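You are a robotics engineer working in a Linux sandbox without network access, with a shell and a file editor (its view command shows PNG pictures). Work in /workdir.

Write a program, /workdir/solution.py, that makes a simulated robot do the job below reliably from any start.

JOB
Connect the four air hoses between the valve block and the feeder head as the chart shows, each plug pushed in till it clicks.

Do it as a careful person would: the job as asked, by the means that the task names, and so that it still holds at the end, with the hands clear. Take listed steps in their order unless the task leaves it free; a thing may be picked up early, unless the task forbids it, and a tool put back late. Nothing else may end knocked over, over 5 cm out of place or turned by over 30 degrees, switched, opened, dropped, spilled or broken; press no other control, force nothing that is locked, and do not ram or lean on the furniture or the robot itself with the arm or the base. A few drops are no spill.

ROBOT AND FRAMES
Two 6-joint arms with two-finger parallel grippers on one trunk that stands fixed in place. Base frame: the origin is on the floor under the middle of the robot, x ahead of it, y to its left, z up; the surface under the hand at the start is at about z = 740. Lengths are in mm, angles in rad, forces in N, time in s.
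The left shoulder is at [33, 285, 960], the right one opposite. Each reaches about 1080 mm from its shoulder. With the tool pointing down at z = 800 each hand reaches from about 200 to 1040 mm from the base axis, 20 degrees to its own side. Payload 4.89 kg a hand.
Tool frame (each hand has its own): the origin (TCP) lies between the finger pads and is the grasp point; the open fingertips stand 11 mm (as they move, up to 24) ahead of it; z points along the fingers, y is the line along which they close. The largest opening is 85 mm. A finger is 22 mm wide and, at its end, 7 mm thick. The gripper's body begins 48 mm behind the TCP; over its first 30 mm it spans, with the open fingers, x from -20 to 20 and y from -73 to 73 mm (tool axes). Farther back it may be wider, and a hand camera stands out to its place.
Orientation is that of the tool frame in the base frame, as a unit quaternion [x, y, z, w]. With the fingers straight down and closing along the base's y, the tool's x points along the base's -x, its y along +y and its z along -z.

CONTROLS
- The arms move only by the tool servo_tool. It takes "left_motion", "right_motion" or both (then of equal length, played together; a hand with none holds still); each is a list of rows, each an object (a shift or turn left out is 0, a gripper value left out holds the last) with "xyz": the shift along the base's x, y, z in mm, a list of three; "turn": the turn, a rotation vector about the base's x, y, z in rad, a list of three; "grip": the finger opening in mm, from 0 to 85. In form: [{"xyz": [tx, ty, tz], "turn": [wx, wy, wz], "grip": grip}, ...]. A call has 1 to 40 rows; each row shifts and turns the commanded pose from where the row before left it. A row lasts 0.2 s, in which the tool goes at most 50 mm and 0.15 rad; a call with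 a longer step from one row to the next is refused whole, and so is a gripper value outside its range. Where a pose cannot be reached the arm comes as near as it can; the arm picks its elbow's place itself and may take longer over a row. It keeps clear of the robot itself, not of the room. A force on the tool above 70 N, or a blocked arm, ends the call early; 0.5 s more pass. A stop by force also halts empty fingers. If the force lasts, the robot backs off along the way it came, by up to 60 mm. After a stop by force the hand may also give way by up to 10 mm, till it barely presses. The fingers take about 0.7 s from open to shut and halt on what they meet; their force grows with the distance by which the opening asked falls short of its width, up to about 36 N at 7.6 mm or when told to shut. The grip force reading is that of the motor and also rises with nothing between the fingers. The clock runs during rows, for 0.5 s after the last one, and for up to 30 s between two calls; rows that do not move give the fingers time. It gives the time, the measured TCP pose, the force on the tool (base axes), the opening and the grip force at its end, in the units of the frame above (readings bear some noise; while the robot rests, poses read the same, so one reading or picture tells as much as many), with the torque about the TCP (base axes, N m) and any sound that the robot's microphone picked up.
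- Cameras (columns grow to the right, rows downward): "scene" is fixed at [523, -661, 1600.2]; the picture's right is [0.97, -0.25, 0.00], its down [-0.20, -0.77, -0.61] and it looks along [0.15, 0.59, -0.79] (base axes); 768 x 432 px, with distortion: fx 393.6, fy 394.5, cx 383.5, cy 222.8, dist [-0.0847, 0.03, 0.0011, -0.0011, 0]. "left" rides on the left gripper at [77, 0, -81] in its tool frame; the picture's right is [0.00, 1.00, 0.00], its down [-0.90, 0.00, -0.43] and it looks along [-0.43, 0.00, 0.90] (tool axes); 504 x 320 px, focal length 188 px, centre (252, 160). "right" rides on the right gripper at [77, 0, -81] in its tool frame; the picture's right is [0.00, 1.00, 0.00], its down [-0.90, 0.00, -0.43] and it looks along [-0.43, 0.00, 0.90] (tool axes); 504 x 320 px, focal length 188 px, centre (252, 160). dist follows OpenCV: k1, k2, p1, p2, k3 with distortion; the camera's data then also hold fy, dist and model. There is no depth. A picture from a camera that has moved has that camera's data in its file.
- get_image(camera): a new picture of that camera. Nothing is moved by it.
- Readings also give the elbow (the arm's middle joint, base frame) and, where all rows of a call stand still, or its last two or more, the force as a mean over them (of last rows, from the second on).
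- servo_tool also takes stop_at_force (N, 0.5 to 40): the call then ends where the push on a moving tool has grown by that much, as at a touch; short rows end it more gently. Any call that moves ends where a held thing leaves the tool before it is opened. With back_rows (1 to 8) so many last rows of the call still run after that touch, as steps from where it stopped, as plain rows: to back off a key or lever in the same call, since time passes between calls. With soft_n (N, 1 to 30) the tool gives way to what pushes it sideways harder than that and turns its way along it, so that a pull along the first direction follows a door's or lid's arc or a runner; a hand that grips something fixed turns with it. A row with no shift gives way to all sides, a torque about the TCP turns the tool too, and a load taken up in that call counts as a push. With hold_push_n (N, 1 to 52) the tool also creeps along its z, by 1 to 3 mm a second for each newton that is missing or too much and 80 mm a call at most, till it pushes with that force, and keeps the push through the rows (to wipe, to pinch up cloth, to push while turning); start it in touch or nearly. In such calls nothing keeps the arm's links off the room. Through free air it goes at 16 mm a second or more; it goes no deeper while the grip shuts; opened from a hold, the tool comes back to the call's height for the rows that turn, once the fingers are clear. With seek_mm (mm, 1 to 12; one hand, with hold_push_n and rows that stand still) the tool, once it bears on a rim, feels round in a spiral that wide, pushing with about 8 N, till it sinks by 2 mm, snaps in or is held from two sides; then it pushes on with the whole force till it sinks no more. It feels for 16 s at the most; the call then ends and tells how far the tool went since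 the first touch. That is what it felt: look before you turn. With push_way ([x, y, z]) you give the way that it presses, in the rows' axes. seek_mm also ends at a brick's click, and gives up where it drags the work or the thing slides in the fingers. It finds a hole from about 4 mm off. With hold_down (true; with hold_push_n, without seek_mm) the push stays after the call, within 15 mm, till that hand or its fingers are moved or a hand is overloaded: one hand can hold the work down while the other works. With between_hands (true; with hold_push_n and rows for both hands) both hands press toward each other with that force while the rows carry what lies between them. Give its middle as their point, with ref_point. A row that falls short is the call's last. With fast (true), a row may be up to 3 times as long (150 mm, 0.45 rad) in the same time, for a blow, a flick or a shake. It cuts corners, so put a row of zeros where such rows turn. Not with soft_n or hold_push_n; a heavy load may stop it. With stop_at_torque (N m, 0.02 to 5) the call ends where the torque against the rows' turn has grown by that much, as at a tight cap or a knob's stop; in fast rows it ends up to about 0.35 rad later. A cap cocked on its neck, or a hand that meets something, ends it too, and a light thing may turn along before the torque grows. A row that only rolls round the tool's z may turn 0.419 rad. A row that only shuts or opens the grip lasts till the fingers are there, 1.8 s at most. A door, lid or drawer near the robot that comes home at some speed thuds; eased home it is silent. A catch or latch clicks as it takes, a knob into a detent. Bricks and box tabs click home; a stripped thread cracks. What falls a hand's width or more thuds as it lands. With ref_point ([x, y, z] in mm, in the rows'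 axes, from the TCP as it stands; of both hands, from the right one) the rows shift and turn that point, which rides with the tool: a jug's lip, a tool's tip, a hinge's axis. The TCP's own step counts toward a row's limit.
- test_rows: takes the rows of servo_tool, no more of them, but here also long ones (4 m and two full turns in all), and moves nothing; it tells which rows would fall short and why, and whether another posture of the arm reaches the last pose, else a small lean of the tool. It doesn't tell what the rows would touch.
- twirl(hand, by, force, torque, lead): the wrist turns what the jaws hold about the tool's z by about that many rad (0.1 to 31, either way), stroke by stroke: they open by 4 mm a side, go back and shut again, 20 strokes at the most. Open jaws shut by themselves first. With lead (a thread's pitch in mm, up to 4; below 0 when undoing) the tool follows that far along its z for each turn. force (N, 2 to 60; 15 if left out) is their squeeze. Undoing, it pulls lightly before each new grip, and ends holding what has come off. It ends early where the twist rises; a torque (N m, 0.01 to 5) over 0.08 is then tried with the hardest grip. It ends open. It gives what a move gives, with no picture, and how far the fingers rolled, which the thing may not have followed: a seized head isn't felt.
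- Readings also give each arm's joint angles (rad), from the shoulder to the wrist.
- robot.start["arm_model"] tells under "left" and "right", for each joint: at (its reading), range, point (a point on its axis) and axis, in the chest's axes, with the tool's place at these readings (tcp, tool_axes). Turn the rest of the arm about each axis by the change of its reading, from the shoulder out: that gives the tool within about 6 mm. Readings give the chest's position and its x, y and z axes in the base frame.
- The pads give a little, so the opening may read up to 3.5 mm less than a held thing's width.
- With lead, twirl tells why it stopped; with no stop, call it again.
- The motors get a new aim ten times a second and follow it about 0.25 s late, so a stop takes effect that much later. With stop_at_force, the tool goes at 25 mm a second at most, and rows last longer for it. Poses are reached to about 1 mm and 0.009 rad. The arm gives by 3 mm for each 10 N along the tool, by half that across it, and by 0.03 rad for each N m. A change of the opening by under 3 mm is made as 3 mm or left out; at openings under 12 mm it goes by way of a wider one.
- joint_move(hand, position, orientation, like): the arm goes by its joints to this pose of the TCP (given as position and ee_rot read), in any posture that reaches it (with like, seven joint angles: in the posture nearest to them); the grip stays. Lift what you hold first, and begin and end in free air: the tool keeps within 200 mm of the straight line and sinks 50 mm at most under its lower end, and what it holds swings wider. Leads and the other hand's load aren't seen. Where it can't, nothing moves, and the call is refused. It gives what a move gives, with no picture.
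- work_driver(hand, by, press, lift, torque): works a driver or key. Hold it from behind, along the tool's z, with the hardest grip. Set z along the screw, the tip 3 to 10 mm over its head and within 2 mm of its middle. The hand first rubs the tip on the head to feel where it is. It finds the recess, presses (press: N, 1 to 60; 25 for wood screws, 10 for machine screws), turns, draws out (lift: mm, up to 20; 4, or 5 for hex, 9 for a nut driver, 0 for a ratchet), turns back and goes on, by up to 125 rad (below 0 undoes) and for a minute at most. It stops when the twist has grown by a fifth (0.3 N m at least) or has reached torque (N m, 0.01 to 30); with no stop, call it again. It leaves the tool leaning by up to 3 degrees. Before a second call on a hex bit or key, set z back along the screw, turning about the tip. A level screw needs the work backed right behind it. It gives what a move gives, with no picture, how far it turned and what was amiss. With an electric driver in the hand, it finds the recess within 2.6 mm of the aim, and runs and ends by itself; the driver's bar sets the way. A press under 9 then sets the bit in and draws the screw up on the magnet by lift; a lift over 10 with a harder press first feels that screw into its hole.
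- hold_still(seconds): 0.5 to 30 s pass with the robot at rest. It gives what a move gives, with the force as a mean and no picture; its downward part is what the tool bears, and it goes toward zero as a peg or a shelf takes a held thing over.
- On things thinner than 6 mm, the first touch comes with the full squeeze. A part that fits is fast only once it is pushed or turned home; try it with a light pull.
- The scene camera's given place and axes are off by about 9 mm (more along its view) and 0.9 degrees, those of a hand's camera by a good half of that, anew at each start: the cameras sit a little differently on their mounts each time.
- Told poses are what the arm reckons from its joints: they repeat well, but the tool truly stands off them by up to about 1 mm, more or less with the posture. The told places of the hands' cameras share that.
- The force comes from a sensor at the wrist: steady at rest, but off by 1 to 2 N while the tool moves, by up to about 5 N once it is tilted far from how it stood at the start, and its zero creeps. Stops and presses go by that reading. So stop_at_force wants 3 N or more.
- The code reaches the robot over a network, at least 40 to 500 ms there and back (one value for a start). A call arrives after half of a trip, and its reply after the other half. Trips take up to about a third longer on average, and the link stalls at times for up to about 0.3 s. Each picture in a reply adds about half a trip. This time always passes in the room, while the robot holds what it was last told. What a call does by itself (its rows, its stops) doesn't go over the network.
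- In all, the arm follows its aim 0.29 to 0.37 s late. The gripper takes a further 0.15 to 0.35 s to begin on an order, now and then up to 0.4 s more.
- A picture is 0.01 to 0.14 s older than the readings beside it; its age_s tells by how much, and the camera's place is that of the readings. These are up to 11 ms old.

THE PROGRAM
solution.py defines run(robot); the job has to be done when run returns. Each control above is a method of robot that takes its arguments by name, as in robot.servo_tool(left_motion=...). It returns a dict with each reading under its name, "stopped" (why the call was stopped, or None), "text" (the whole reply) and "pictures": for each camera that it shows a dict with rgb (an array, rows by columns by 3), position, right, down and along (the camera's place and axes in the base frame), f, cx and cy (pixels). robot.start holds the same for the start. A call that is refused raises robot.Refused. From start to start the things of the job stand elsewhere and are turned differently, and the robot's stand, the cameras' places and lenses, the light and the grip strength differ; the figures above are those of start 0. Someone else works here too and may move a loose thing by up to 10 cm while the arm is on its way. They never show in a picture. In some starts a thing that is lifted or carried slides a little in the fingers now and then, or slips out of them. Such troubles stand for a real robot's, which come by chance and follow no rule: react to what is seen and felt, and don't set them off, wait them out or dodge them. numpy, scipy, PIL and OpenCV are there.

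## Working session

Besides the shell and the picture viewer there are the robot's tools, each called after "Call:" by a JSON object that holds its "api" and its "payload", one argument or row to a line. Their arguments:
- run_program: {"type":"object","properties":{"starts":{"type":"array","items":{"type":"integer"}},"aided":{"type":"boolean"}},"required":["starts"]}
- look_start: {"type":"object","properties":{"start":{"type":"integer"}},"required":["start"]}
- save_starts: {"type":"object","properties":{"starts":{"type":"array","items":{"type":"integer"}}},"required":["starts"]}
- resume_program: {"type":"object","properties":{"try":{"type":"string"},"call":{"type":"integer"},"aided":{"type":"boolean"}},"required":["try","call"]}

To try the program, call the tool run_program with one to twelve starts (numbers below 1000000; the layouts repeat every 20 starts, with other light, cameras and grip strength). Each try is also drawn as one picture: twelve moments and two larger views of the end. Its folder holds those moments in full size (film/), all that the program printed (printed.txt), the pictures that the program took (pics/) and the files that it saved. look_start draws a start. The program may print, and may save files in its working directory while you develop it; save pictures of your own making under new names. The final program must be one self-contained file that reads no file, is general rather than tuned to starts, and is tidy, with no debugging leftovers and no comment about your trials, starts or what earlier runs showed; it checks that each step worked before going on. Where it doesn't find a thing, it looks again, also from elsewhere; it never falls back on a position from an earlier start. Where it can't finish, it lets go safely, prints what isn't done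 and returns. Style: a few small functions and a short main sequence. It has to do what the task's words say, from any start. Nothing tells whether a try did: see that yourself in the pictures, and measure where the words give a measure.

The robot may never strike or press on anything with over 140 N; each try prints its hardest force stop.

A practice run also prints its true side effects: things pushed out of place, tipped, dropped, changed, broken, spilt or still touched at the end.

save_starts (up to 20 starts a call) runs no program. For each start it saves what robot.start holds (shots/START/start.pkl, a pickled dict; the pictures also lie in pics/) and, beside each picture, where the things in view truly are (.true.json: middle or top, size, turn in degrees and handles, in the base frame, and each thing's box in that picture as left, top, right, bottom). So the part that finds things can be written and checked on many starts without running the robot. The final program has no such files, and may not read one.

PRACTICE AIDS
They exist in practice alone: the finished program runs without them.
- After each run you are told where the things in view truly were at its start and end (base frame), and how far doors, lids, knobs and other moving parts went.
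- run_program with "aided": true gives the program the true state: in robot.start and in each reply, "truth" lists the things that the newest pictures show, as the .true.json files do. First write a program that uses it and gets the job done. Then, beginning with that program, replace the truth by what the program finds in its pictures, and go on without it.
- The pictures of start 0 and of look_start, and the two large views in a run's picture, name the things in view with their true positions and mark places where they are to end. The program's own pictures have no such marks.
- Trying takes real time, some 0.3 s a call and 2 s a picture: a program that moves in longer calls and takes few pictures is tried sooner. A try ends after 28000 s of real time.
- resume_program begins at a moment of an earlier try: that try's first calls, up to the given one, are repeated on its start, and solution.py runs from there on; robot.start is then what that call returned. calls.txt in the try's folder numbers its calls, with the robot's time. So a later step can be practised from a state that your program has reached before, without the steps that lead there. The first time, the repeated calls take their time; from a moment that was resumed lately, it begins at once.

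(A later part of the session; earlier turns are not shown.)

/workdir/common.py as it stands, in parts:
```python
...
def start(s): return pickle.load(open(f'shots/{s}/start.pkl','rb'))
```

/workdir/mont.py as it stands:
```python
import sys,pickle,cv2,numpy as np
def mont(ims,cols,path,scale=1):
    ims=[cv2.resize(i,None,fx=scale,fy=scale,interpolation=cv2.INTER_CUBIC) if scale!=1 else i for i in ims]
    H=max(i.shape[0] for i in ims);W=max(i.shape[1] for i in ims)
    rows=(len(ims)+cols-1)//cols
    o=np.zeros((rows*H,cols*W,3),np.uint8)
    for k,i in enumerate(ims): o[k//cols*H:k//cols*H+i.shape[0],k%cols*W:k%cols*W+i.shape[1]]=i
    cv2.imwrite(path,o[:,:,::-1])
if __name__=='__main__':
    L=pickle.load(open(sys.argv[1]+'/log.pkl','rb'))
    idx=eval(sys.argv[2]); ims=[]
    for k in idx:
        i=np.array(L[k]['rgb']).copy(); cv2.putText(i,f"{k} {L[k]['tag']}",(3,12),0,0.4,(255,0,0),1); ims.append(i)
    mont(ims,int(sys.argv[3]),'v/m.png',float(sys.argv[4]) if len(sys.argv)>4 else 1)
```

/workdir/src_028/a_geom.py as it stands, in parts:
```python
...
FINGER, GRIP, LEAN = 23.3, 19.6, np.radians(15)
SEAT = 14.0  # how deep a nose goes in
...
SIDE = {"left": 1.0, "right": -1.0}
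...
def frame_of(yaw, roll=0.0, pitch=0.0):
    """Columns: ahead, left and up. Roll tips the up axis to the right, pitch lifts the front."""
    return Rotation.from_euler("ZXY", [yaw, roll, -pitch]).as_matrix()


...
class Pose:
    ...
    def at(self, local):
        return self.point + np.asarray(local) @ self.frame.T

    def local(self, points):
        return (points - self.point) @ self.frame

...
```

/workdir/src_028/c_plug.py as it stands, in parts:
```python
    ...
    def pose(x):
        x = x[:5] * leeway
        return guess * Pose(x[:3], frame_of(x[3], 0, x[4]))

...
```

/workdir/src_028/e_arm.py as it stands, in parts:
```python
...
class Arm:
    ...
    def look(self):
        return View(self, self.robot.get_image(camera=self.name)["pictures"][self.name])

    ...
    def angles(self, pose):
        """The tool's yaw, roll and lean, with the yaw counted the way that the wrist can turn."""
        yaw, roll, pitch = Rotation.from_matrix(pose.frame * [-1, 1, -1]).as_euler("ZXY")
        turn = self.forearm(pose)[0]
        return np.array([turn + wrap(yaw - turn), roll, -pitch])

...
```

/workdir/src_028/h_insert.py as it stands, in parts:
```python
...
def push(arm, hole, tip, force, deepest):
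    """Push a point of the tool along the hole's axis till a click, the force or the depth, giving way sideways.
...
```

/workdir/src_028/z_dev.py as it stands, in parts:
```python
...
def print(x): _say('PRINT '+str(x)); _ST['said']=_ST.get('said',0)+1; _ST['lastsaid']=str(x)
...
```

View /workdir/runs/029_start603/film.png

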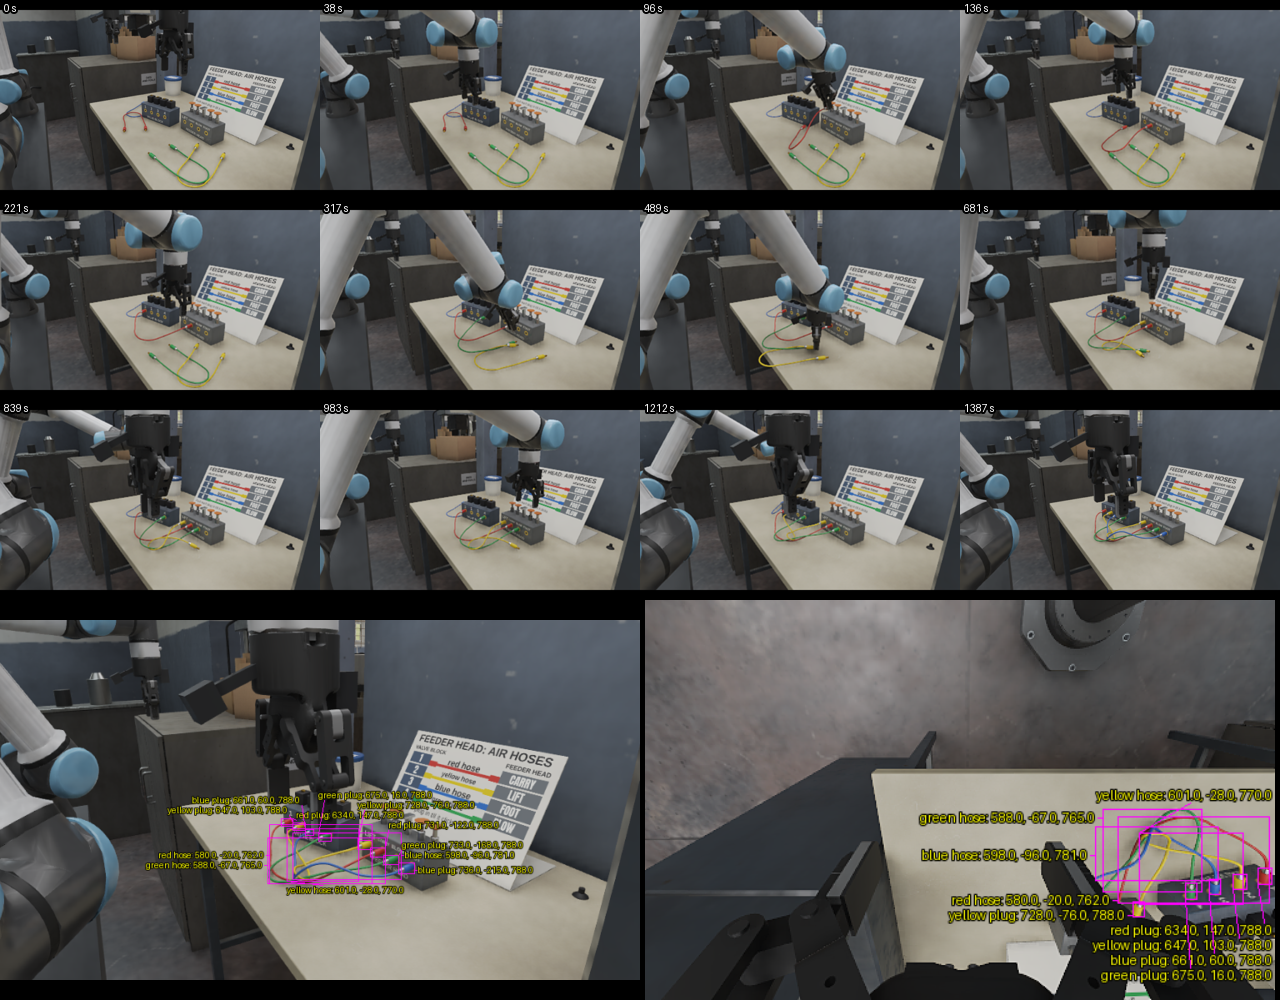

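```bash
cd /workdir && python3 - <<'E'
L=[l.split() for l in open('runs/029_start603/calls.txt') if l[0].isdigit()]
t=0;out=[]
for l in L:
    d=float(l[1])-t;t=float(l[1])
    out.append(f"\n[{l[0]} {t:.0f}s img]" if l[3]=='get_image' else f"{d:.1f}")
s=' '.join(out).split('\n')
for x in s:
    if len(x.split())>9: print(x)
E
```

```text
[47 68s img] 1.6 2.6 1.0 1.9 1.6 5.9 12.7 
[58 102s img] 2.4 0.9 1.3 1.4 1.3 1.3 1.6 1.3 1.3 1.4 1.3 1.4 1.3 1.3 1.4 1.3 0.9 1.8 1.5 1.0 1.1 2.0 
[93 154s img] 2.5 2.7 0.9 2.0 1.8 5.9 6.2 
[104 182s img] 2.4 0.9 1.3 1.4 1.3 1.4 1.3 1.3 1.4 1.3 1.4 1.3 1.3 1.4 1.3 1.3 1.0 1.3 1.6 0.9 1.1 3.1 3.0 
[143 240s img] 1.6 2.6 1.0 2.0 1.5 5.9 11.2 
[154 272s img] 2.3 0.9 1.4 1.3 1.4 1.3 1.3 1.4 1.3 1.4 1.3 1.3 1.4 1.3 1.3 1.4 0.9 1.8 1.5 1.0 1.1 1.8 
[185 309s img] 2.9 5.3 1.1 2.7 0.9 2.0 1.5 1.1 3.1 2.9 1.5 1.0 3.5 6.9 2.0 
[219 364s img] 3.6 5.5 1.1 2.7 0.9 2.0 1.5 1.2 1.9 3.3 1.9 1.0 3.5 6.9 1.8 
[243 409s img] 3.6 5.3 1.1 2.7 1.0 1.9 1.6 1.1 7.6 2.9 1.5 1.0 3.5 6.9 1.9 
[277 469s img] 3.6 5.3 1.1 2.7 0.9 2.0 1.5 1.1 2.0 3.1 1.6 0.9 3.5 6.9 1.7 
[301 513s img] 2.9 5.3 1.1 2.7 1.0 1.9 1.6 1.1 2.0 3.1 1.5 1.0 3.5 6.9 2.0 
[338 577s img] 1.7 2.6 1.0 2.0 1.7 5.9 8.3 
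[349 606s img] 2.3 1.0 1.3 1.4 1.3 1.3 1.4 1.4 1.3 1.4 1.3 1.3 1.4 1.3 1.3 1.0 1.1 1.6 0.9 1.2 1.5 
[379 642s img] 3.4 5.5 1.2 2.7 0.9 2.0 2.0 1.1 3.2 3.3 1.7 1.0 3.5 6.8 1.8 
[406 698s img] 1.5 2.7 0.9 2.2 1.5 5.9 5.0 
[417 724s img] 2.4 0.9 1.4 1.3 1.3 1.4 1.3 0.9 1.0 0.9 1.0 1.3 1.3 1.4 1.3 1.3 1.4 1.3 1.4 1.3 1.3 1.4 1.3 0.9 1.8 1.5 1.0 1.2 1.8 1.2 
[450 765s img] 2.1 3.5 1.0 1.3 4.5 5.2 3.5 1.9 1.3 1.4 1.3 1.3 1.4 1.3 1.4 1.3 1.3 1.4 1.1 1.3 1.4 1.3 1.4 1.5 1.3 1.4 1.3 1.0 1.5 1.1 1.0 1.5 1.9 4.5 1.6 0.9 1.1 3.0 3.1 1.0 
[507 860s img] 2.0 3.6 0.9 1.5 5.3 6.2 3.5 1.7 1.4 1.3 1.3 1.4 1.3 1.4 0.9 1.3 1.0 0.9 1.6 1.9 4.3 1.6 0.9 1.1 1.6 
[540 918s img] 2.1 3.6 1.8 1.6 5.0 6.2 3.7 1.9 2.2 1.3 1.3 1.4 1.3 1.3 1.4 1.3 1.3 1.0 1.3 1.0 0.9 1.5 2.0 4.1 1.6 0.9 1.1 2.0 
[580 993s img] 1.6 2.7 0.9 1.8 2.0 1.7 1.0 3.5 1.0 6.6 2.7 3.2 0.9 
[618 1059s img] 1.6 2.6 1.0 2.1 1.8 5.9 12.6 
[629 1093s img] 2.3 1.0 1.4 1.4 1.3 1.4 1.3 1.3 1.4 1.3 1.4 1.3 1.4 0.9 1.3 1.6 0.9 1.2 4.0 3.3 1.1 
[653 1128s img] 2.0 3.6 0.9 1.6 3.9 5.7 3.6 1.9 1.3 1.3 1.4 1.3 1.4 1.3 1.0 1.3 0.9 1.0 1.5 3.1 4.8 1.6 0.9 1.1 2.5 
[690 1197s img] 1.6 2.6 1.0 2.1 1.7 6.0 10.6 6.1 
[702 1235s img] 2.3 1.0 1.3 1.4 1.3 1.4 1.3 1.3 1.4 1.3 1.3 1.4 1.3 1.3 1.4 1.3 1.3 1.0 1.3 1.6 0.9 1.1 2.0 
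[738 1290s img] 1.5 2.7 0.9 2.0 1.6 5.9 4.5 16.9 
[750 1332s img] 2.3 0.9 1.4 1.3 1.4 1.3 1.4 1.3 1.3 1.4 1.3 1.3 1.4 1.3 1.4 0.9 1.3 1.6 0.9 1.1 3.0 3.2 
```

```bash
cd /workdir && cp solution.py final_029.py && cat > solution.py <<'E'
def run(robot):
    print(robot.start["text"])
    for c in ("left","right","scene"): robot.get_image(camera=c)
E
```

```text
(no output)
```

Call:
{"api": "resume_program", "payload": {
  "try": "029_start603",
  "call": 469
}}

```text
start 603: the program ran to its end; ended at 803 s after 3 calls; force stops 1, the hardest at 70 N; side effects: air green hose b is still touched; picture: runs/030_start603/film.png
truly, at the start (base frame, mm): red hose middle [581.0, 170.0, 746.0]; red plug middle [585.0, 28.0, 747.0], turned 156.0 degrees; red plug middle [493.0, 69.0, 747.0], turned 156.0 degrees; yellow hose middle [600.0, -339.0, 745.0]; yellow plug middle [692.0, -223.0, 748.0], turned -56.0 degrees; yellow plug middle [731.0, -330.0, 747.0], turned -60.0 degrees; blue hose middle [653.0, 263.0, 743.0]; blue plug middle [734.0, 375.0, 747.0], turned -57.0 degrees; blue plug middle [788.0, 291.0, 747.0], turned -57.0 degrees; green hose middle [574.0, -312.0, 745.0]; green plug middle [506.0, -191.0, 747.0], turned 8.0 degrees; green plug middle [606.0, -179.0, 747.0], turned 8.0 degrees; valve block middle [703.0, 97.0, 801.0], turned -72.0 degrees; feeder head middle [782.0, -142.0, 805.0], turned -86.0 degrees
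truly, at the end (base frame, mm): red hose middle [579.0, -20.0, 764.0]; red plug middle [634.0, 147.0, 788.0], turned -71.0 degrees; red plug middle [730.0, -123.0, 788.0], turned -87.0 degrees; yellow hose middle [602.0, -131.0, 763.0]; yellow plug middle [680.0, -221.0, 751.0], turned -148.0 degrees; yellow plug middle [722.0, -78.0, 787.0], turned -84.0 degrees; blue hose middle [653.0, 263.0, 743.0]; green hose middle [584.0, -100.0, 764.0]; green plug middle [675.0, 16.0, 788.0], turned -72.0 degrees; green plug middle [730.0, -169.0, 787.0], turned -85.0 degrees; feeder head middle [782.0, -142.0, 805.0], turned -86.0 degrees; hose chart middle [985.0, -121.0, 873.0], turned -85.0 degrees; valve block middle [703.0, 97.0, 801.0], turned -72.0 degrees; rubber sucker middle [1020.0, -425.0, 749.0], turned -90.0 degrees; rubber sucker middle [1020.0, -495.0, 749.0], turned -90.0 degrees
clock: 802.8
left_position: [835.9, -105.5, 815.1]
left_ee_rot: [0.006, 0.919, -0.385, -0.083]
left_contact_force: [-2.5, -3.1, 1.2]
left_mean force: [1.12, -3.28, 0.17]
left_moment: [0.4, -0.28, 0.07]
left_width: 0.0
left_gripper_force: 31.6
left_joint angles: [0.258, 1.251, 0.0, 0.618, 1.909, 0.761, 0.262]
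left_elbow: [448.0, 310.0, 1093.1]
right_position: [704.5, -171.6, 815.0]
right_ee_rot: [-0.033, 0.991, 0.004, 0.13]
right_contact_force: [1.9, 0.2, 6.1]
right_mean force: [-32.51, -3.21, 13.07]
right_moment: [0.06, 0.04, -0.04]
right_width: 0.0
right_gripper_force: 29.1
right_joint angles: [0.183, 0.623, 0.0, 1.751, 2.632, 1.6, 0.113]
right_elbow: [302.9, -367.9, 1304.8]
right joints allow a turn about the tool's z of: [2.793, -3.142]
chest position: [-0.0, 0.2, 960.0]
chest axes: [[1.0, 0.0, 0.0], [0.0, 1.0, 0.0], [0.0, 0.0, 1.0]]
stops so far: 1, the hardest at 70 N
stopped in row 3 (right hand): the force on the tool passed its limit at 70 N (the readings are from after the stop); the commanded pose is now the measured one
```

```bash
cd /workdir && cp solution.py probe.py && cp final_029.py solution.py && md5sum solution.py; ls runs | tail -2; ls runs/030*/pics
```

```text
849115ca8d2cd289021ce775038c46b4  solution.py
029_start619
030_start603
522_left.json
522_left.png
523_right.json
523_right.png
524_scene.json
524_scene.png
```

```bash
cd /workdir && cp final_029.py solution.py && cat >> solution.py <<'E'

def run(robot):
    robot.start=dict(robot.start)
    robot.start.setdefault("arm_model",{n:{"point":[[33,285*s,0]]} for n,s in SIDE.items()})
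    arm=Arm(robot,"right")
    yaw,roll,lean=arm.angles(arm.pose); print(np.degrees([yaw,roll,lean]),arm.pose.point,arm.width)
    f=frame_of(yaw,roll); depth=8.0
    hole=Pose(arm.pose.at([0,0,GRIP])-f@[depth-54,0,-2],f)
    servo=arm.servo
    def logged(rows,**o):
        r=servo(rows,**o); print(np.round(arm.pose.point,1),np.round(arm.force,1),arm.width,arm.reading.get("left_mean force"),arm.reading.get("heard"),r); return r
    arm.servo=logged
    arm.look()
    print(push(arm,hole,arm.pose.local(hole.at([depth-2.5,0,0])),52,SEAT+9))
    arm.look()
E
python3 - <<'E'
L=[l.split() for l in open('runs/029_start606/calls.txt') if l[0].isdigit()]
t=0;out=[]
for l in L:
    d=float(l[1])-t;t=float(l[1])
    out.append(f"\n[{l[0]} {t:.0f}s img]" if l[3]=='get_image' else f"{d:.1f}")
s=' '.join(out).split('\n')
import glob
P=sorted(glob.glob('runs/029_start606/pics/*.png'),key=lambda p:int(p.split('/')[-1].split('_')[0]))
P=[p for p in P if not p.split('/')[-1].startswith('000')]
print(len(P),len(s))
for x,p in zip(s[1:],P):
    if len(x.split())>9: print(p.split('/')[-1],x[:110])
E
```

```text
198 199
059_left.png [46 76s img] 1.6 2.7 1.0 2.0 1.6 6.0 11.0 
074_left.png [57 108s img] 2.5 0.9 1.4 1.4 1.4 1.3 1.4 1.4 1.3 1.5 1.3 1.4 1.3 1.4 1.4 1.4 1.4 1.4 1.0 1.8 1.6 1.0 1.2 2.2 
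112_left.png [90 150s img] 3.8 5.4 1.2 2.7 1.0 1.6 1.6 1.4 1.1 3.6 6.8 2.8 
153_left.png [125 218s img] 3.9 5.4 1.1 2.7 1.1 1.3 1.6 1.4 1.0 3.6 6.7 2.5 
193_left.png [160 284s img] 4.0 5.4 1.5 2.5 1.4 1.0 0.9 1.4 1.1 1.4 1.7 1.8 1.0 3.6 1.0 6.7 2.8 
238_left.png [201 357s img] 3.8 5.4 1.4 2.6 1.3 1.1 0.9 1.0 1.0 0.7 1.8 1.6 1.0 3.6 6.6 3.0 
290_left.png [249 451s img] 1.7 2.7 1.0 2.3 1.5 6.0 10.6 
302_left.png [260 484s img] 2.4 1.0 1.4 1.4 1.3 1.4 1.4 1.4 1.4 1.4 1.4 1.4 1.4 1.4 1.4 1.4 1.0 1.4 1.6 1.0 1.2 3.6 5.1 1.3
331_right.png [287 525s img] 2.8 3.6 1.0 1.8 3.9 5.4 3.6 2.0 1.4 1.4 1.4 1.3 1.4 1.4 1.4 1.4 1.4 1.3 1.1 1.8 0.9 1.0 1.6 2.0
374_right.png [328 600s img] 1.7 2.7 1.0 2.0 1.8 6.0 4.7 
386_right.png [339 626s img] 2.4 1.0 1.4 1.6 1.4 1.4 1.4 1.4 1.4 1.4 1.4 1.4 1.4 1.4 1.4 1.3 1.5 0.9 1.2 1.6 1.0 1.2 4.9 3.3
424_left.png [376 677s img] 6.7 5.3 1.2 2.7 1.0 2.1 1.8 1.2 3.6 3.3 1.6 1.0 3.6 6.9 5.0 
464_left.png [414 746s img] 3.4 5.4 1.2 2.7 1.0 1.9 1.5 1.2 5.4 3.2 1.7 1.0 3.6 6.8 1.6 
494_right.png [442 809s img] 1.7 2.7 1.0 2.2 1.7 6.0 10.8 
505_right.png [453 842s img] 2.5 1.0 1.4 1.4 1.4 1.3 1.5 1.3 1.4 1.4 1.4 1.4 1.4 1.4 1.4 0.9 1.8 1.7 0.9 1.3 3.8 4.2 1.1 
561_left.png [507 931s img] 1.7 2.7 1.0 2.1 1.7 6.0 7.1 
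573_left.png [518 960s img] 2.4 1.0 1.3 1.4 1.4 1.4 1.4 1.4 1.4 1.4 1.4 1.3 1.4 1.4 1.4 0.9 1.5 1.5 1.0 1.2 1.8 
605_right.png [549 1003s img] 4.0 5.4 1.2 2.6 1.0 2.0 1.9 1.2 2.7 3.7 1.9 1.0 3.6 7.0 1.9 
633_right.png [576 1062s img] 1.7 2.7 1.0 2.1 1.7 6.0 2.8 
644_right.png [587 1086s img] 2.4 1.0 1.4 1.3 1.4 1.4 1.4 1.3 1.4 1.4 1.4 1.4 1.4 1.4 1.4 1.3 1.4 1.0 1.4 1.6 1.0 1.2 2.3 
680_right.png [622 1136s img] 1.7 2.7 0.9 2.1 1.8 5.9 11.2 7.8 
693_right.png [634 1176s img] 2.4 1.0 1.5 1.4 1.3 1.5 1.3 1.4 1.4 1.4 1.4 1.4 1.4 1.4 1.3 1.5 1.4 1.4 1.0 1.8 1.6 0.9 1.3 2.
731_left.png [671 1235s img] 1.7 2.7 1.0 2.1 1.8 5.9 13.5 
742_left.png [682 1270s img] 2.4 1.0 1.4 1.4 1.3 1.4 1.4 1.4 1.4 1.4 1.4 1.3 1.4 1.4 1.5 1.4 1.4 1.0 1.4 1.5 1.1 1.2 2.1 
792_left.png [731 1345s img] 2.1 2.8 1.1 1.0 1.0 3.7 5.4 1.8 
828_left.png [766 1404s img] 4.3 5.4 1.5 2.5 1.3 1.0 1.0 2.3 1.8 1.4 1.2 3.2 4.0 1.5 1.0 3.6 6.9 1.8 
859_left.png [796 1467s img] 1.6 2.7 1.0 2.1 1.8 6.0 2.8 
870_left.png [807 1492s img] 2.4 1.0 1.4 1.4 1.4 1.4 1.4 1.4 1.4 1.5 1.3 1.4 1.4 1.5 1.4 1.4 0.9 1.4 1.6 1.0 1.2 2.1 
```

Call:
{"api": "resume_program", "payload": {
  "try": "029_start603",
  "call": 458
}}

```text
start 603: the program ran to its end; ended at 806 s after 15 calls; force stops 0; side effects: air head is still touched; air green hose b is still touched; picture: runs/031_start603/film.png
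truly, at the start (base frame, mm): red hose middle [581.0, 170.0, 746.0]; red plug middle [585.0, 28.0, 747.0], turned 156.0 degrees; red plug middle [493.0, 69.0, 747.0], turned 156.0 degrees; yellow hose middle [600.0, -339.0, 745.0]; yellow plug middle [692.0, -223.0, 748.0], turned -56.0 degrees; yellow plug middle [731.0, -330.0, 747.0], turned -60.0 degrees; blue hose middle [653.0, 263.0, 743.0]; blue plug middle [734.0, 375.0, 747.0], turned -57.0 degrees; blue plug middle [788.0, 291.0, 747.0], turned -57.0 degrees; green hose middle [574.0, -312.0, 745.0]; green plug middle [506.0, -191.0, 747.0], turned 8.0 degrees; green plug middle [606.0, -179.0, 747.0], turned 8.0 degrees; valve block middle [703.0, 97.0, 801.0], turned -72.0 degrees; feeder head middle [782.0, -142.0, 805.0], turned -86.0 degrees
truly, at the end (base frame, mm): red hose middle [579.0, -20.0, 764.0]; red plug middle [634.0, 147.0, 788.0], turned -71.0 degrees; red plug middle [730.0, -123.0, 788.0], turned -87.0 degrees; yellow hose middle [603.0, -132.0, 763.0]; yellow plug middle [681.0, -222.0, 751.0], turned -148.0 degrees; yellow plug middle [722.0, -78.0, 787.0], turned -84.0 degrees; blue hose middle [653.0, 263.0, 743.0]; blue plug middle [734.0, 375.0, 747.0], turned -57.0 degrees; blue plug middle [788.0, 291.0, 747.0], turned -57.0 degrees; green hose middle [585.0, -101.0, 764.0]; green plug middle [675.0, 16.0, 788.0], turned -72.0 degrees; green plug middle [732.0, -169.0, 787.0], turned -85.0 degrees; feeder head middle [783.0, -142.0, 805.0], turned -86.0 degrees; hose chart middle [985.0, -121.0, 873.0], turned -85.0 degrees; valve block middle [703.0, 97.0, 801.0], turned -72.0 degrees; rubber sucker middle [1020.0, -425.0, 749.0], turned -90.0 degrees
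[ 3.82650224  0.06055461 15.41870355] [ 690.8 -172.1  809.1] 0.0
[ 690.8 -172.1  809.2] [-0.4  0.3  1.3] 0.0 [-2.08, -2.51, 0.92] None None
[ 692.  -172.1  809.3] [-2.   0.2  2.9] 0.0 [-1.97, -2.56, 0.7] None None
[ 693.5 -171.7  809.6] [-3.  -0.1  3.6] 0.0 [-1.88, -2.53, 0.7] None None
[ 694.  -171.7  809.8] [-5.1 -0.2  2.6] 0.0 [-1.78, -2.49, 0.65] None None
[ 694.1 -171.6  809.9] [-10.   -1.4   3.2] 0.0 [-1.38, -2.39, 0.46] None None
[ 694.2 -171.7  810. ] [-12.8  -1.    3.7] 0.0 [-1.13, -2.42, 0.27] None None
[ 694.4 -171.6  810.1] [-16.7  -2.1   4.6] 0.0 [-0.77, -2.33, 0.04] None None
[ 694.5 -171.6  810.2] [-18.7  -1.1   3. ] 0.0 [-0.67, -2.33, -0.09] None None
[ 694.8 -171.6  810.3] [-25.6  -1.6   4. ] 0.0 [-0.11, -2.39, -0.31] None None
[ 696.  -172.2  810.8] [-29.3  -2.4   3.4] 0.0 [1.27, -2.5, -0.42] None None
[ 696.2 -172.2  810.9] [-34.   -3.7   6.1] 0.0 [1.75, -2.64, -0.55] None None
[ 709.5 -171.7  815.9] [-4.9 -0.1  7. ] 0.0 [1.14, -2.84, 0.44] None None
[ 709.4 -171.7  815.8] [-1.7  0.4  7.6] 0.0 None None None
(array([24.14688508, -0.84370822,  6.67345293]), array([-4.47675152, -0.09544402,  5.70010406]))
```

```bash
cd /workdir && cp solution.py probe2.py && cp final_029.py solution.py && md5sum solution.py; ls runs/031*/pics
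```

```text
849115ca8d2cd289021ce775038c46b4  solution.py
510_right.json
510_right.png
525_right.json
525_right.png
```

```bash
cd /workdir && python3 - <<'E'
import cv2,glob,numpy as np
from mont import mont
P=sorted(glob.glob('runs/029_start606/pics/*.png'),key=lambda p:int(p.split('/')[-1].split('_')[0]))
N=[int(p.split('/')[-1].split('_')[0]) for p in P]
ims=[]
for n in (112,153,193,238,828):
    k=N.index(n)
    for p in (P[k-3],P[k-1],P[k]):
        i=np.ascontiguousarray(cv2.imread(p)[:,:,::-1]); cv2.putText(i,p.split('/')[-1],(3,16),0,0.6,(255,0,255),2); ims.append(i)
mont(ims,3,'v/m.png',1)
E
grep -h -i "press" runs/01[6-9]*/trace.txt runs/020*/trace.txt | head -5; sed -n '/^def loose_plugs/,/^def touch_down/p' solution.py
```

```text
 234  394.6  press_home  green@BLOW
 312  537.0  press_home  blue@3
 160  298.2  press_home  red@1
 289  518.3  press_home  green@4
 437  791.0  press_home  blue@3
def loose_plugs(cell, colour, wanted):
    """Look from place after place till so many plugs of this colour are found."""
    lookouts = [np.array([cell.front + x, cell.middle + y, BENCH])
                for x, y in ((140, 120), (140, -120), (330, 360), (330, -360), (140, 380), (140, -380), (280, 0))]
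    hints = cell.last_seen.get(colour, [])
    if hints:
        hint = np.mean(hints, 0)
        lookouts = [hint] + sorted(lookouts, key=lambda point: length(point - hint))
    found = []
    for point in lookouts:
        views = look_down(cell, point)
        for name in CHART:
            plugs = rough_plugs(cell, views, name) if name == colour or name not in cell.last_seen else []
            if plugs:
                cell.last_seen[name] = [plug.point for plug in plugs[:2]]
            for plug in confirmed(views, colour, plugs) if name == colour else ():
                if all(length(plug.point - known.point) > 18 for known in found):
                    found.append(plug)
        if len(found) >= wanted:
            break
    if not found:
        raise Setback(f"no loose {colour} plug is to be seen")
    return found[:wanted]


# ---------------------------------------------------------------- picking a plug up

@dataclass
class Study:
    """A loose plug as seen from close by."""
    plug: Pose
    hose: list  # poses along its hose
    others: np.ndarray  # points of all other plugs and hose near it
    rival: str  # the colour of an unfinished hose that lies against it, if there is one
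    views: list


@dataclass
class Grasp:
    arm: Arm
    tool: Pose
    opening: float
    true: bool  # whether it holds the plug well enough to plug it in


def refit(views, colour, plug):
    plug = fit_plug(views, colour, plug, np.array([5, 5, 4, 0.2, 0.1]))
    if not rests_on_bench(plug, 0.27):
        raise Setback("the plug is no longer where it was seen")
    return plug


def study_plug(cell, plug, colour):
    bearings = np.array([60, -60, 180]) * DEG + 0.7 * next(cell.studies)  # each study is made from other places
    views = look_down(cell, plug.at([-15, 0, 0]), [65 * heading(angle)[:2] - [10, 0] for angle in bearings])
    clouds, own = {name: strand(views, name, plug.point)[0] for name in CHART}, strand(views, colour, plug.point)[1]

    def right_way_round(plug):
        hose = sum(length(spot.point - plug.point) < 70 for spot in hose_behind(plug, own))
        return hose + 2 * np.any(length(clouds["yellow"] - plug.at([22, 0, 0])) < 4)

    plug = refit(views, colour, max(plug, plug * Pose(np.zeros(3), frame_of(np.pi)), key=right_way_round))
    hose = hose_behind(plug, own)
    spine = np.array([plug.at([along, 0, 0]) for along in range(28, -28, -4)] + [spot.point for spot in hose])
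    clouds[colour] = beside(views, beside(views, clouds[colour], spine[:14], 11), spine, 10, tolerated=2)
    clouds["yellow"] = beside(views, clouds["yellow"], spine[:5], 7)  # brass counts as yellow
    others = np.vstack(list(clouds.values()))
    _, rival = max([(80, "")] + [(np.sum(length(clouds[port.colour] - plug.point) < 24), port.colour)
                                    for port in cell.ports if port.colour != colour and not port.plugged])
    return Study(plug, hose, others[clearance(others, cell.blocks) > 0], rival, views)


def hold_for(yaw, roll, lean, opening, point):
    """The tool's pose with the fingers round a point and their lowest corner just over the bench."""
    frame = tool_axes(yaw, roll, lean)
    tips = grid([-11, 11], [-opening / 2 - 7, opening / 2 + 7], [FINGER]).reshape(-1, 3) @ frame.T
    height = BENCH + 1 - tips[:, 2].min()
    return Pose(point + frame[:, 2] * (height - point[2]) / frame[2, 2], frame)


def entry_roll(cell, arm, port):
    """The roll about the port's axis at which the hand best gets there, and the room that it then has."""
    options = []
    for roll in np.array([0, 8, -8, 16, -16, 24, -24, 32, -32]) * DEG:
        frame = tool_axes(port.pose.yaw, roll, LEAN)
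        tools = [Pose(port.pose.at([depth, 0, 0]) - GRIP * frame[:, 2], frame) for depth in (-17, -45, -70)]
        if all(arm.reaches(tool) for tool in tools):
            room = min(clearance(tool.at(hand_outline(24)), [cell.neighbour(port.block)]).min() for tool in tools)
            options.append((min(room, 10) - 3 * abs(roll), room, roll))
    return max(options)[:0:-1] if options else (0.0, -np.inf)


def grasps(cell, study, port):
    """Ways to take the plug's barrel, else its nose, else its hose, each with its cost.

    The fingers may come askew, as the plug swings into line when they shut.
    """
    spots = [(study.plug, range(-50, 51, 10), (0, 8, -8, 15, -15, 22, -22), (15, 0, 30)),
             (study.plug.shifted(NOSE[1], 0, 0), (0, 25, -25), (0,), (0, 20))]
    spots += [(spot, (0, 25, -25), (0,), (0,)) for spot in study.hose]
    for arm, (rank, (spot, turns, rolls, leans)) in product(cell.arms, enumerate(spots)):
        enters = entry_roll(cell, arm, port)[1] > 0
        to_port = arm.stretch(Pose(port.pose.point, tool_axes(0, 0, LEAN)))
        for flip, turn, roll, lean in product((0, 180), turns, rolls, leans):
            opening, yaw = (16 if rank else 24) + 0.3 * abs(turn), spot.yaw + (flip + turn) * DEG
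            tool = hold_for(yaw, roll * DEG, lean * DEG, opening, spot.point - (2.5 - abs(turn) / 30) * heading(yaw))
            true = enters and (rank, flip, roll, lean) == (0, 0, 0, 15)
            shallow = max(tool.at([0, 0, FINGER])[2] - BENCH - 4, 0)
            if shallow < 5:
                cost = (turn / 25) ** 2 + 7 * (not true) + shallow + flip / 180 + abs(roll) / 20 + lean / 100
                cost += min(rank, 1) * (1.5 + 0.5 * rank) + max(arm.stretch(tool), to_port) / 1000
                yield cost, Grasp(arm, tool, opening, true)


def fouled(tool, opening, others):
    """Whether other hose lies between or under the fingers."""
    return np.all(abs(tool.local(others)[:, :2]) < [13, opening / 2 + 8], axis=1).sum() > 20


def way_in(cell, grasp, others):
    """How far off the fingers have to go down to pass the hoses that hang over a grasp."""
    for reach, angle in product((0, 14, 22, 30, 38), np.arange(0, 360, 45) * DEG):
        entry = reach * heading(grasp.tool.yaw + angle)
        tool = Pose(grasp.tool.point + entry, grasp.tool.frame)
        if not fouled(tool, grasp.opening, others[others[:, 2] > BENCH + 18]) and cell.room(tool, grasp.opening) > 3:
            return entry
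    return np.zeros(3)


def plan_grasp(cell, study, port):
    """The best way to take the plug: a true hold if there is room for it, else one to move it with."""
    options = []
    for cost, grasp in grasps(cell, study, port):
        caught = fouled(grasp.tool, grasp.opening, study.others)
        repeats = sum(length(tool.point - grasp.tool.point) < 8 and tool.axis @ grasp.tool.axis > 0.96 for tool in cell.tried)
        cost += 14 * caught + 7 * (caught and grasp.true) + 3 * repeats
        grasp.true &= not caught
        options.append((cost, grasp))
    for _, grasp in sorted(options, key=lambda option: option[0]):
        way = [grasp.tool.shifted(0, 0, -back) for back in (0, 40, 80)]
        if all(grasp.arm.reaches(tool) and cell.room(tool, grasp.opening) > 3 for tool in way):
            cell.tried.append(grasp.tool)
            return grasp
    raise Setback("there is no room for the fingers at the plug")


def touch_down(arm, tool, entry):
```

View /workdir/v/m.png

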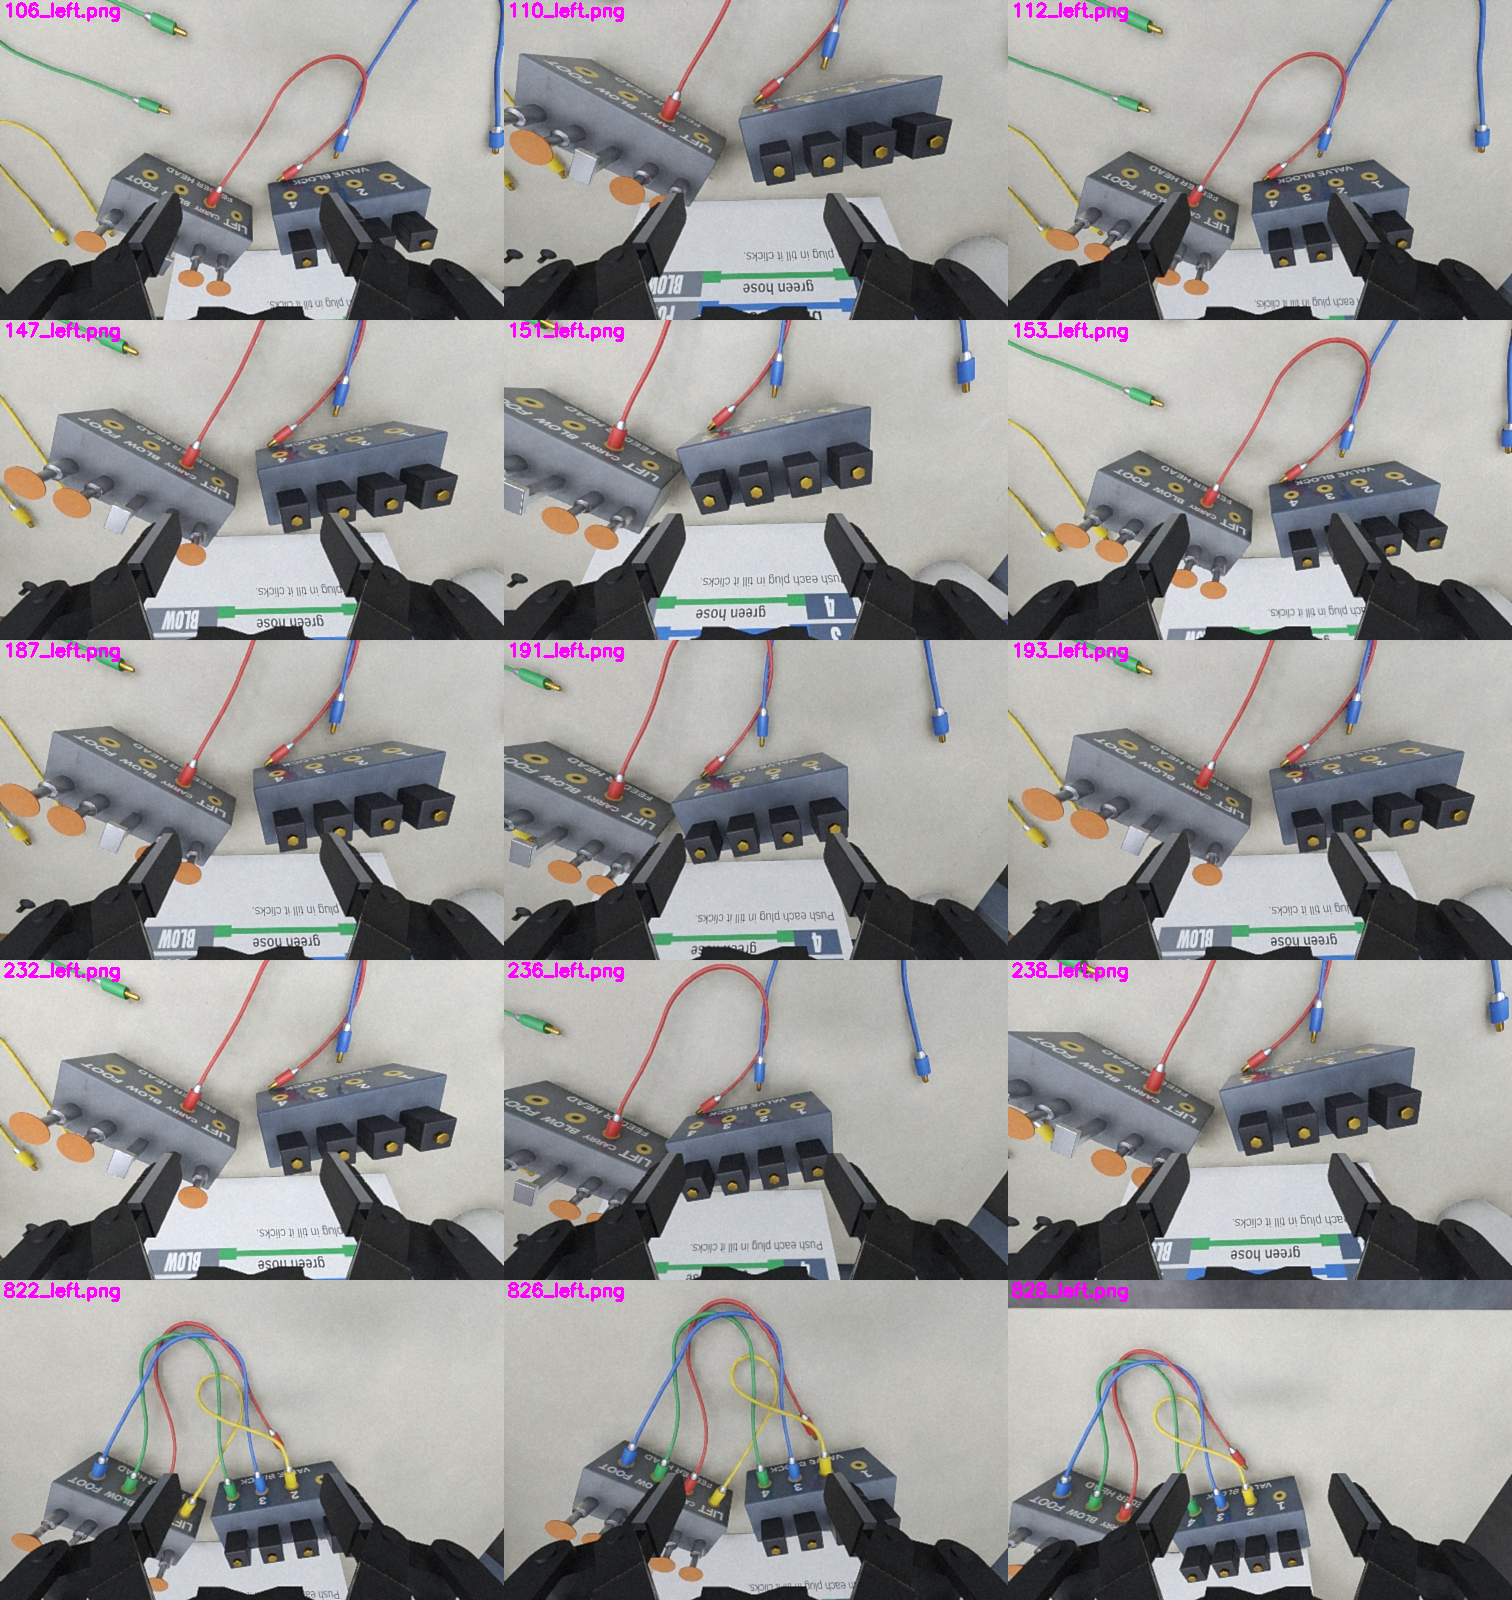

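```bash
cd /workdir && cat > solution.py <<'E'
def run(robot):
    print(robot.start["text"])
    for c in ("left","scene"): robot.get_image(camera=c)
    for rows in ([{"xyz":[0,0,1]},{"grip":0}],[{},{}]):
        r=robot.servo_tool(left_motion=rows); print(r["left_position"],r["left_width"],r["left_contact_force"],r["stopped"])
    robot.get_image(camera="left")
    r=robot.servo_tool(left_motion=[{"xyz":[0,0,10]}]*2); print(r["left_position"],r["left_width"],r["left_contact_force"],r["stopped"])
    robot.get_image(camera="left")
E
sed -n '/^def strand/,/^# ------.*blocks/p' final_029.py | head -70
```

```text
def strand(views, colour, around):
    """The points near a place that all views show in this colour, and the same with those that one view has hidden."""
    span = np.arange(-130, 130, 2.5)
    points = grid(span, span, np.arange(2.5, 60, 2.5)).reshape(len(span), -1, 3) + [*around[:2], BENCH]
    shown = np.array([view.sample(view.shows(colour), points) > 0.3 for view in views])
    hidden = np.array([view.sample(view.shows_other(colour), points) > 0.3 for view in views])
    return points[shown.all(0)], points[(shown | hidden).all(0) & (shown.sum(0) > 1)]


def beside(views, points, spine, reach, tolerated=0):
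    """Those of the points that no more than so many views show within a reach of a line of other points."""
    gaps = [cKDTree(view.project(spine)).query(view.project(points))[0] * length(spine[0] - view.eye) / view.camera()[2]
            for view in views]
    return points[np.sum(np.array(gaps) < reach, 0) <= tolerated]


def hose_behind(plug, points):
    """Poses along a plug's hose, as far back as its points can be followed, also past where it is hidden."""
    poses = [plug.shifted(-24, 0, 0)]
    for _ in range(8):
        for step, reach in ((14, 8), (27, 10), (40, 12)):
            near = points[length((points - poses[-1].at([-step, 0, 0])) * [1, 1, 0.6]) < reach]
            if len(near):
                poses.append(Pose(near.mean(0), frame_of(bearing(poses[-1].point - near.mean(0)))))
                break
    return poses[1:]


# ---------------------------------------------------------------- seeing blocks
```

Call:
{"api": "resume_program", "payload": {
  "try": "029_start606",
  "call": 95
}}

```text
start 606: the program ran to its end; ended at 169 s after 7 calls; force stops 0; side effects: none; picture: runs/032_start606/film.png
truly, at the start (base frame, mm): red hose middle [685.0, 304.0, 744.0]; red plug middle [692.0, 164.0, 747.0], turned 163.0 degrees; red plug middle [602.0, 198.0, 748.0], turned 163.0 degrees; yellow hose middle [795.0, -289.0, 743.0]; yellow plug middle [908.0, -210.0, 747.0], turned -76.0 degrees; yellow plug middle [931.0, -307.0, 747.0], turned -76.0 degrees; blue hose middle [642.0, 336.0, 744.0]; blue plug middle [739.0, 435.0, 747.0], turned -65.0 degrees; blue plug middle [780.0, 344.0, 748.0], turned -66.0 degrees; green hose middle [592.0, -175.0, 743.0]; green plug middle [594.0, -37.0, 747.0], turned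 -22.0 degrees; green plug middle [687.0, -75.0, 747.0], turned -22.0 degrees; valve block middle [833.0, 195.0, 801.0], turned -78.0 degrees; feeder head middle [843.0, -40.0, 805.0], turned -122.0 degrees
truly, at the end (base frame, mm): red hose middle [701.0, 133.0, 759.0]; red plug middle [793.0, 125.0, 747.0], turned -140.0 degrees; red plug middle [813.0, 6.0, 788.0], turned -123.0 degrees; yellow hose middle [795.0, -289.0, 743.0]; yellow plug middle [908.0, -210.0, 747.0], turned -76.0 degrees; yellow plug middle [931.0, -307.0, 747.0], turned -76.0 degrees; blue hose middle [622.0, 306.0, 744.0]; blue plug middle [739.0, 435.0, 747.0], turned -65.0 degrees; blue plug middle [744.0, 198.0, 748.0], turned -100.0 degrees; green hose middle [592.0, -175.0, 743.0]; green plug middle [594.0, -37.0, 747.0], turned -22.0 degrees; green plug middle [687.0, -75.0, 747.0], turned -22.0 degrees; valve block middle [833.0, 195.0, 801.0], turned -78.0 degrees; feeder head middle [843.0, -40.0, 805.0], turned -122.0 degrees; hose chart middle [1072.0, 120.0, 873.0], turned -88.0 degrees
clock: 164.4
left_position: [694.6, 214.9, 773.1]
left_ee_rot: [0.31, 0.951, 0.0, -0.001]
left_contact_force: [0.0, 0.1, 0.3]
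left_moment: [-0.01, -0.01, 0.02]
left_width: 15.6
left_gripper_force: 0.1
left_joint angles: [0.11, 0.693, 0.0, 1.644, 2.335, 1.573, -0.52]
left_elbow: [328.9, 383.0, 1287.0]
right_position: [370.6, -459.8, 1059.5]
right_ee_rot: [0.0, 1.0, -0.001, 0.0]
right_contact_force: [1.7, -0.9, 0.1]
right_moment: [0.15, 0.25, 0.0]
right_width: 85.1
right_gripper_force: 0.0
right_joint angles: [-0.567, -0.511, 0.0, 2.157, 1.646, 1.573, -0.567]
right_elbow: [-112.0, -301.8, 1331.1]
left joints allow a turn about the tool's z of: [2.443, -3.491]
chest position: [-0.1, -0.1, 959.9]
chest axes: [[1.0, 0.0, 0.0], [0.0, 1.0, 0.0], [0.0, 0.0, 1.0]]
[694.9, 214.8, 774.4] 0.0 [0.2, 0.0, 0.0] None
[694.9, 214.8, 774.4] 0.0 [0.1, 0.1, 0.0] None
[695.3, 214.6, 794.5] 0.0 [-0.5, 0.4, -0.4] None
```

```bash
cd /workdir && cp final_029.py solution.py && md5sum solution.py; ls runs/032*/pics; python3 - <<'E'
import cv2,glob,numpy as np
from mont import mont
mont([cv2.imread(p)[:,:,::-1] for p in sorted(glob.glob('runs/032*/pics/*.png'))],2,'v/m.png',1.3)
E
```

```text
849115ca8d2cd289021ce775038c46b4  solution.py
121_left.json
121_left.png
122_scene.json
122_scene.png
125_left.json
125_left.png
127_left.json
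127_left.png
```

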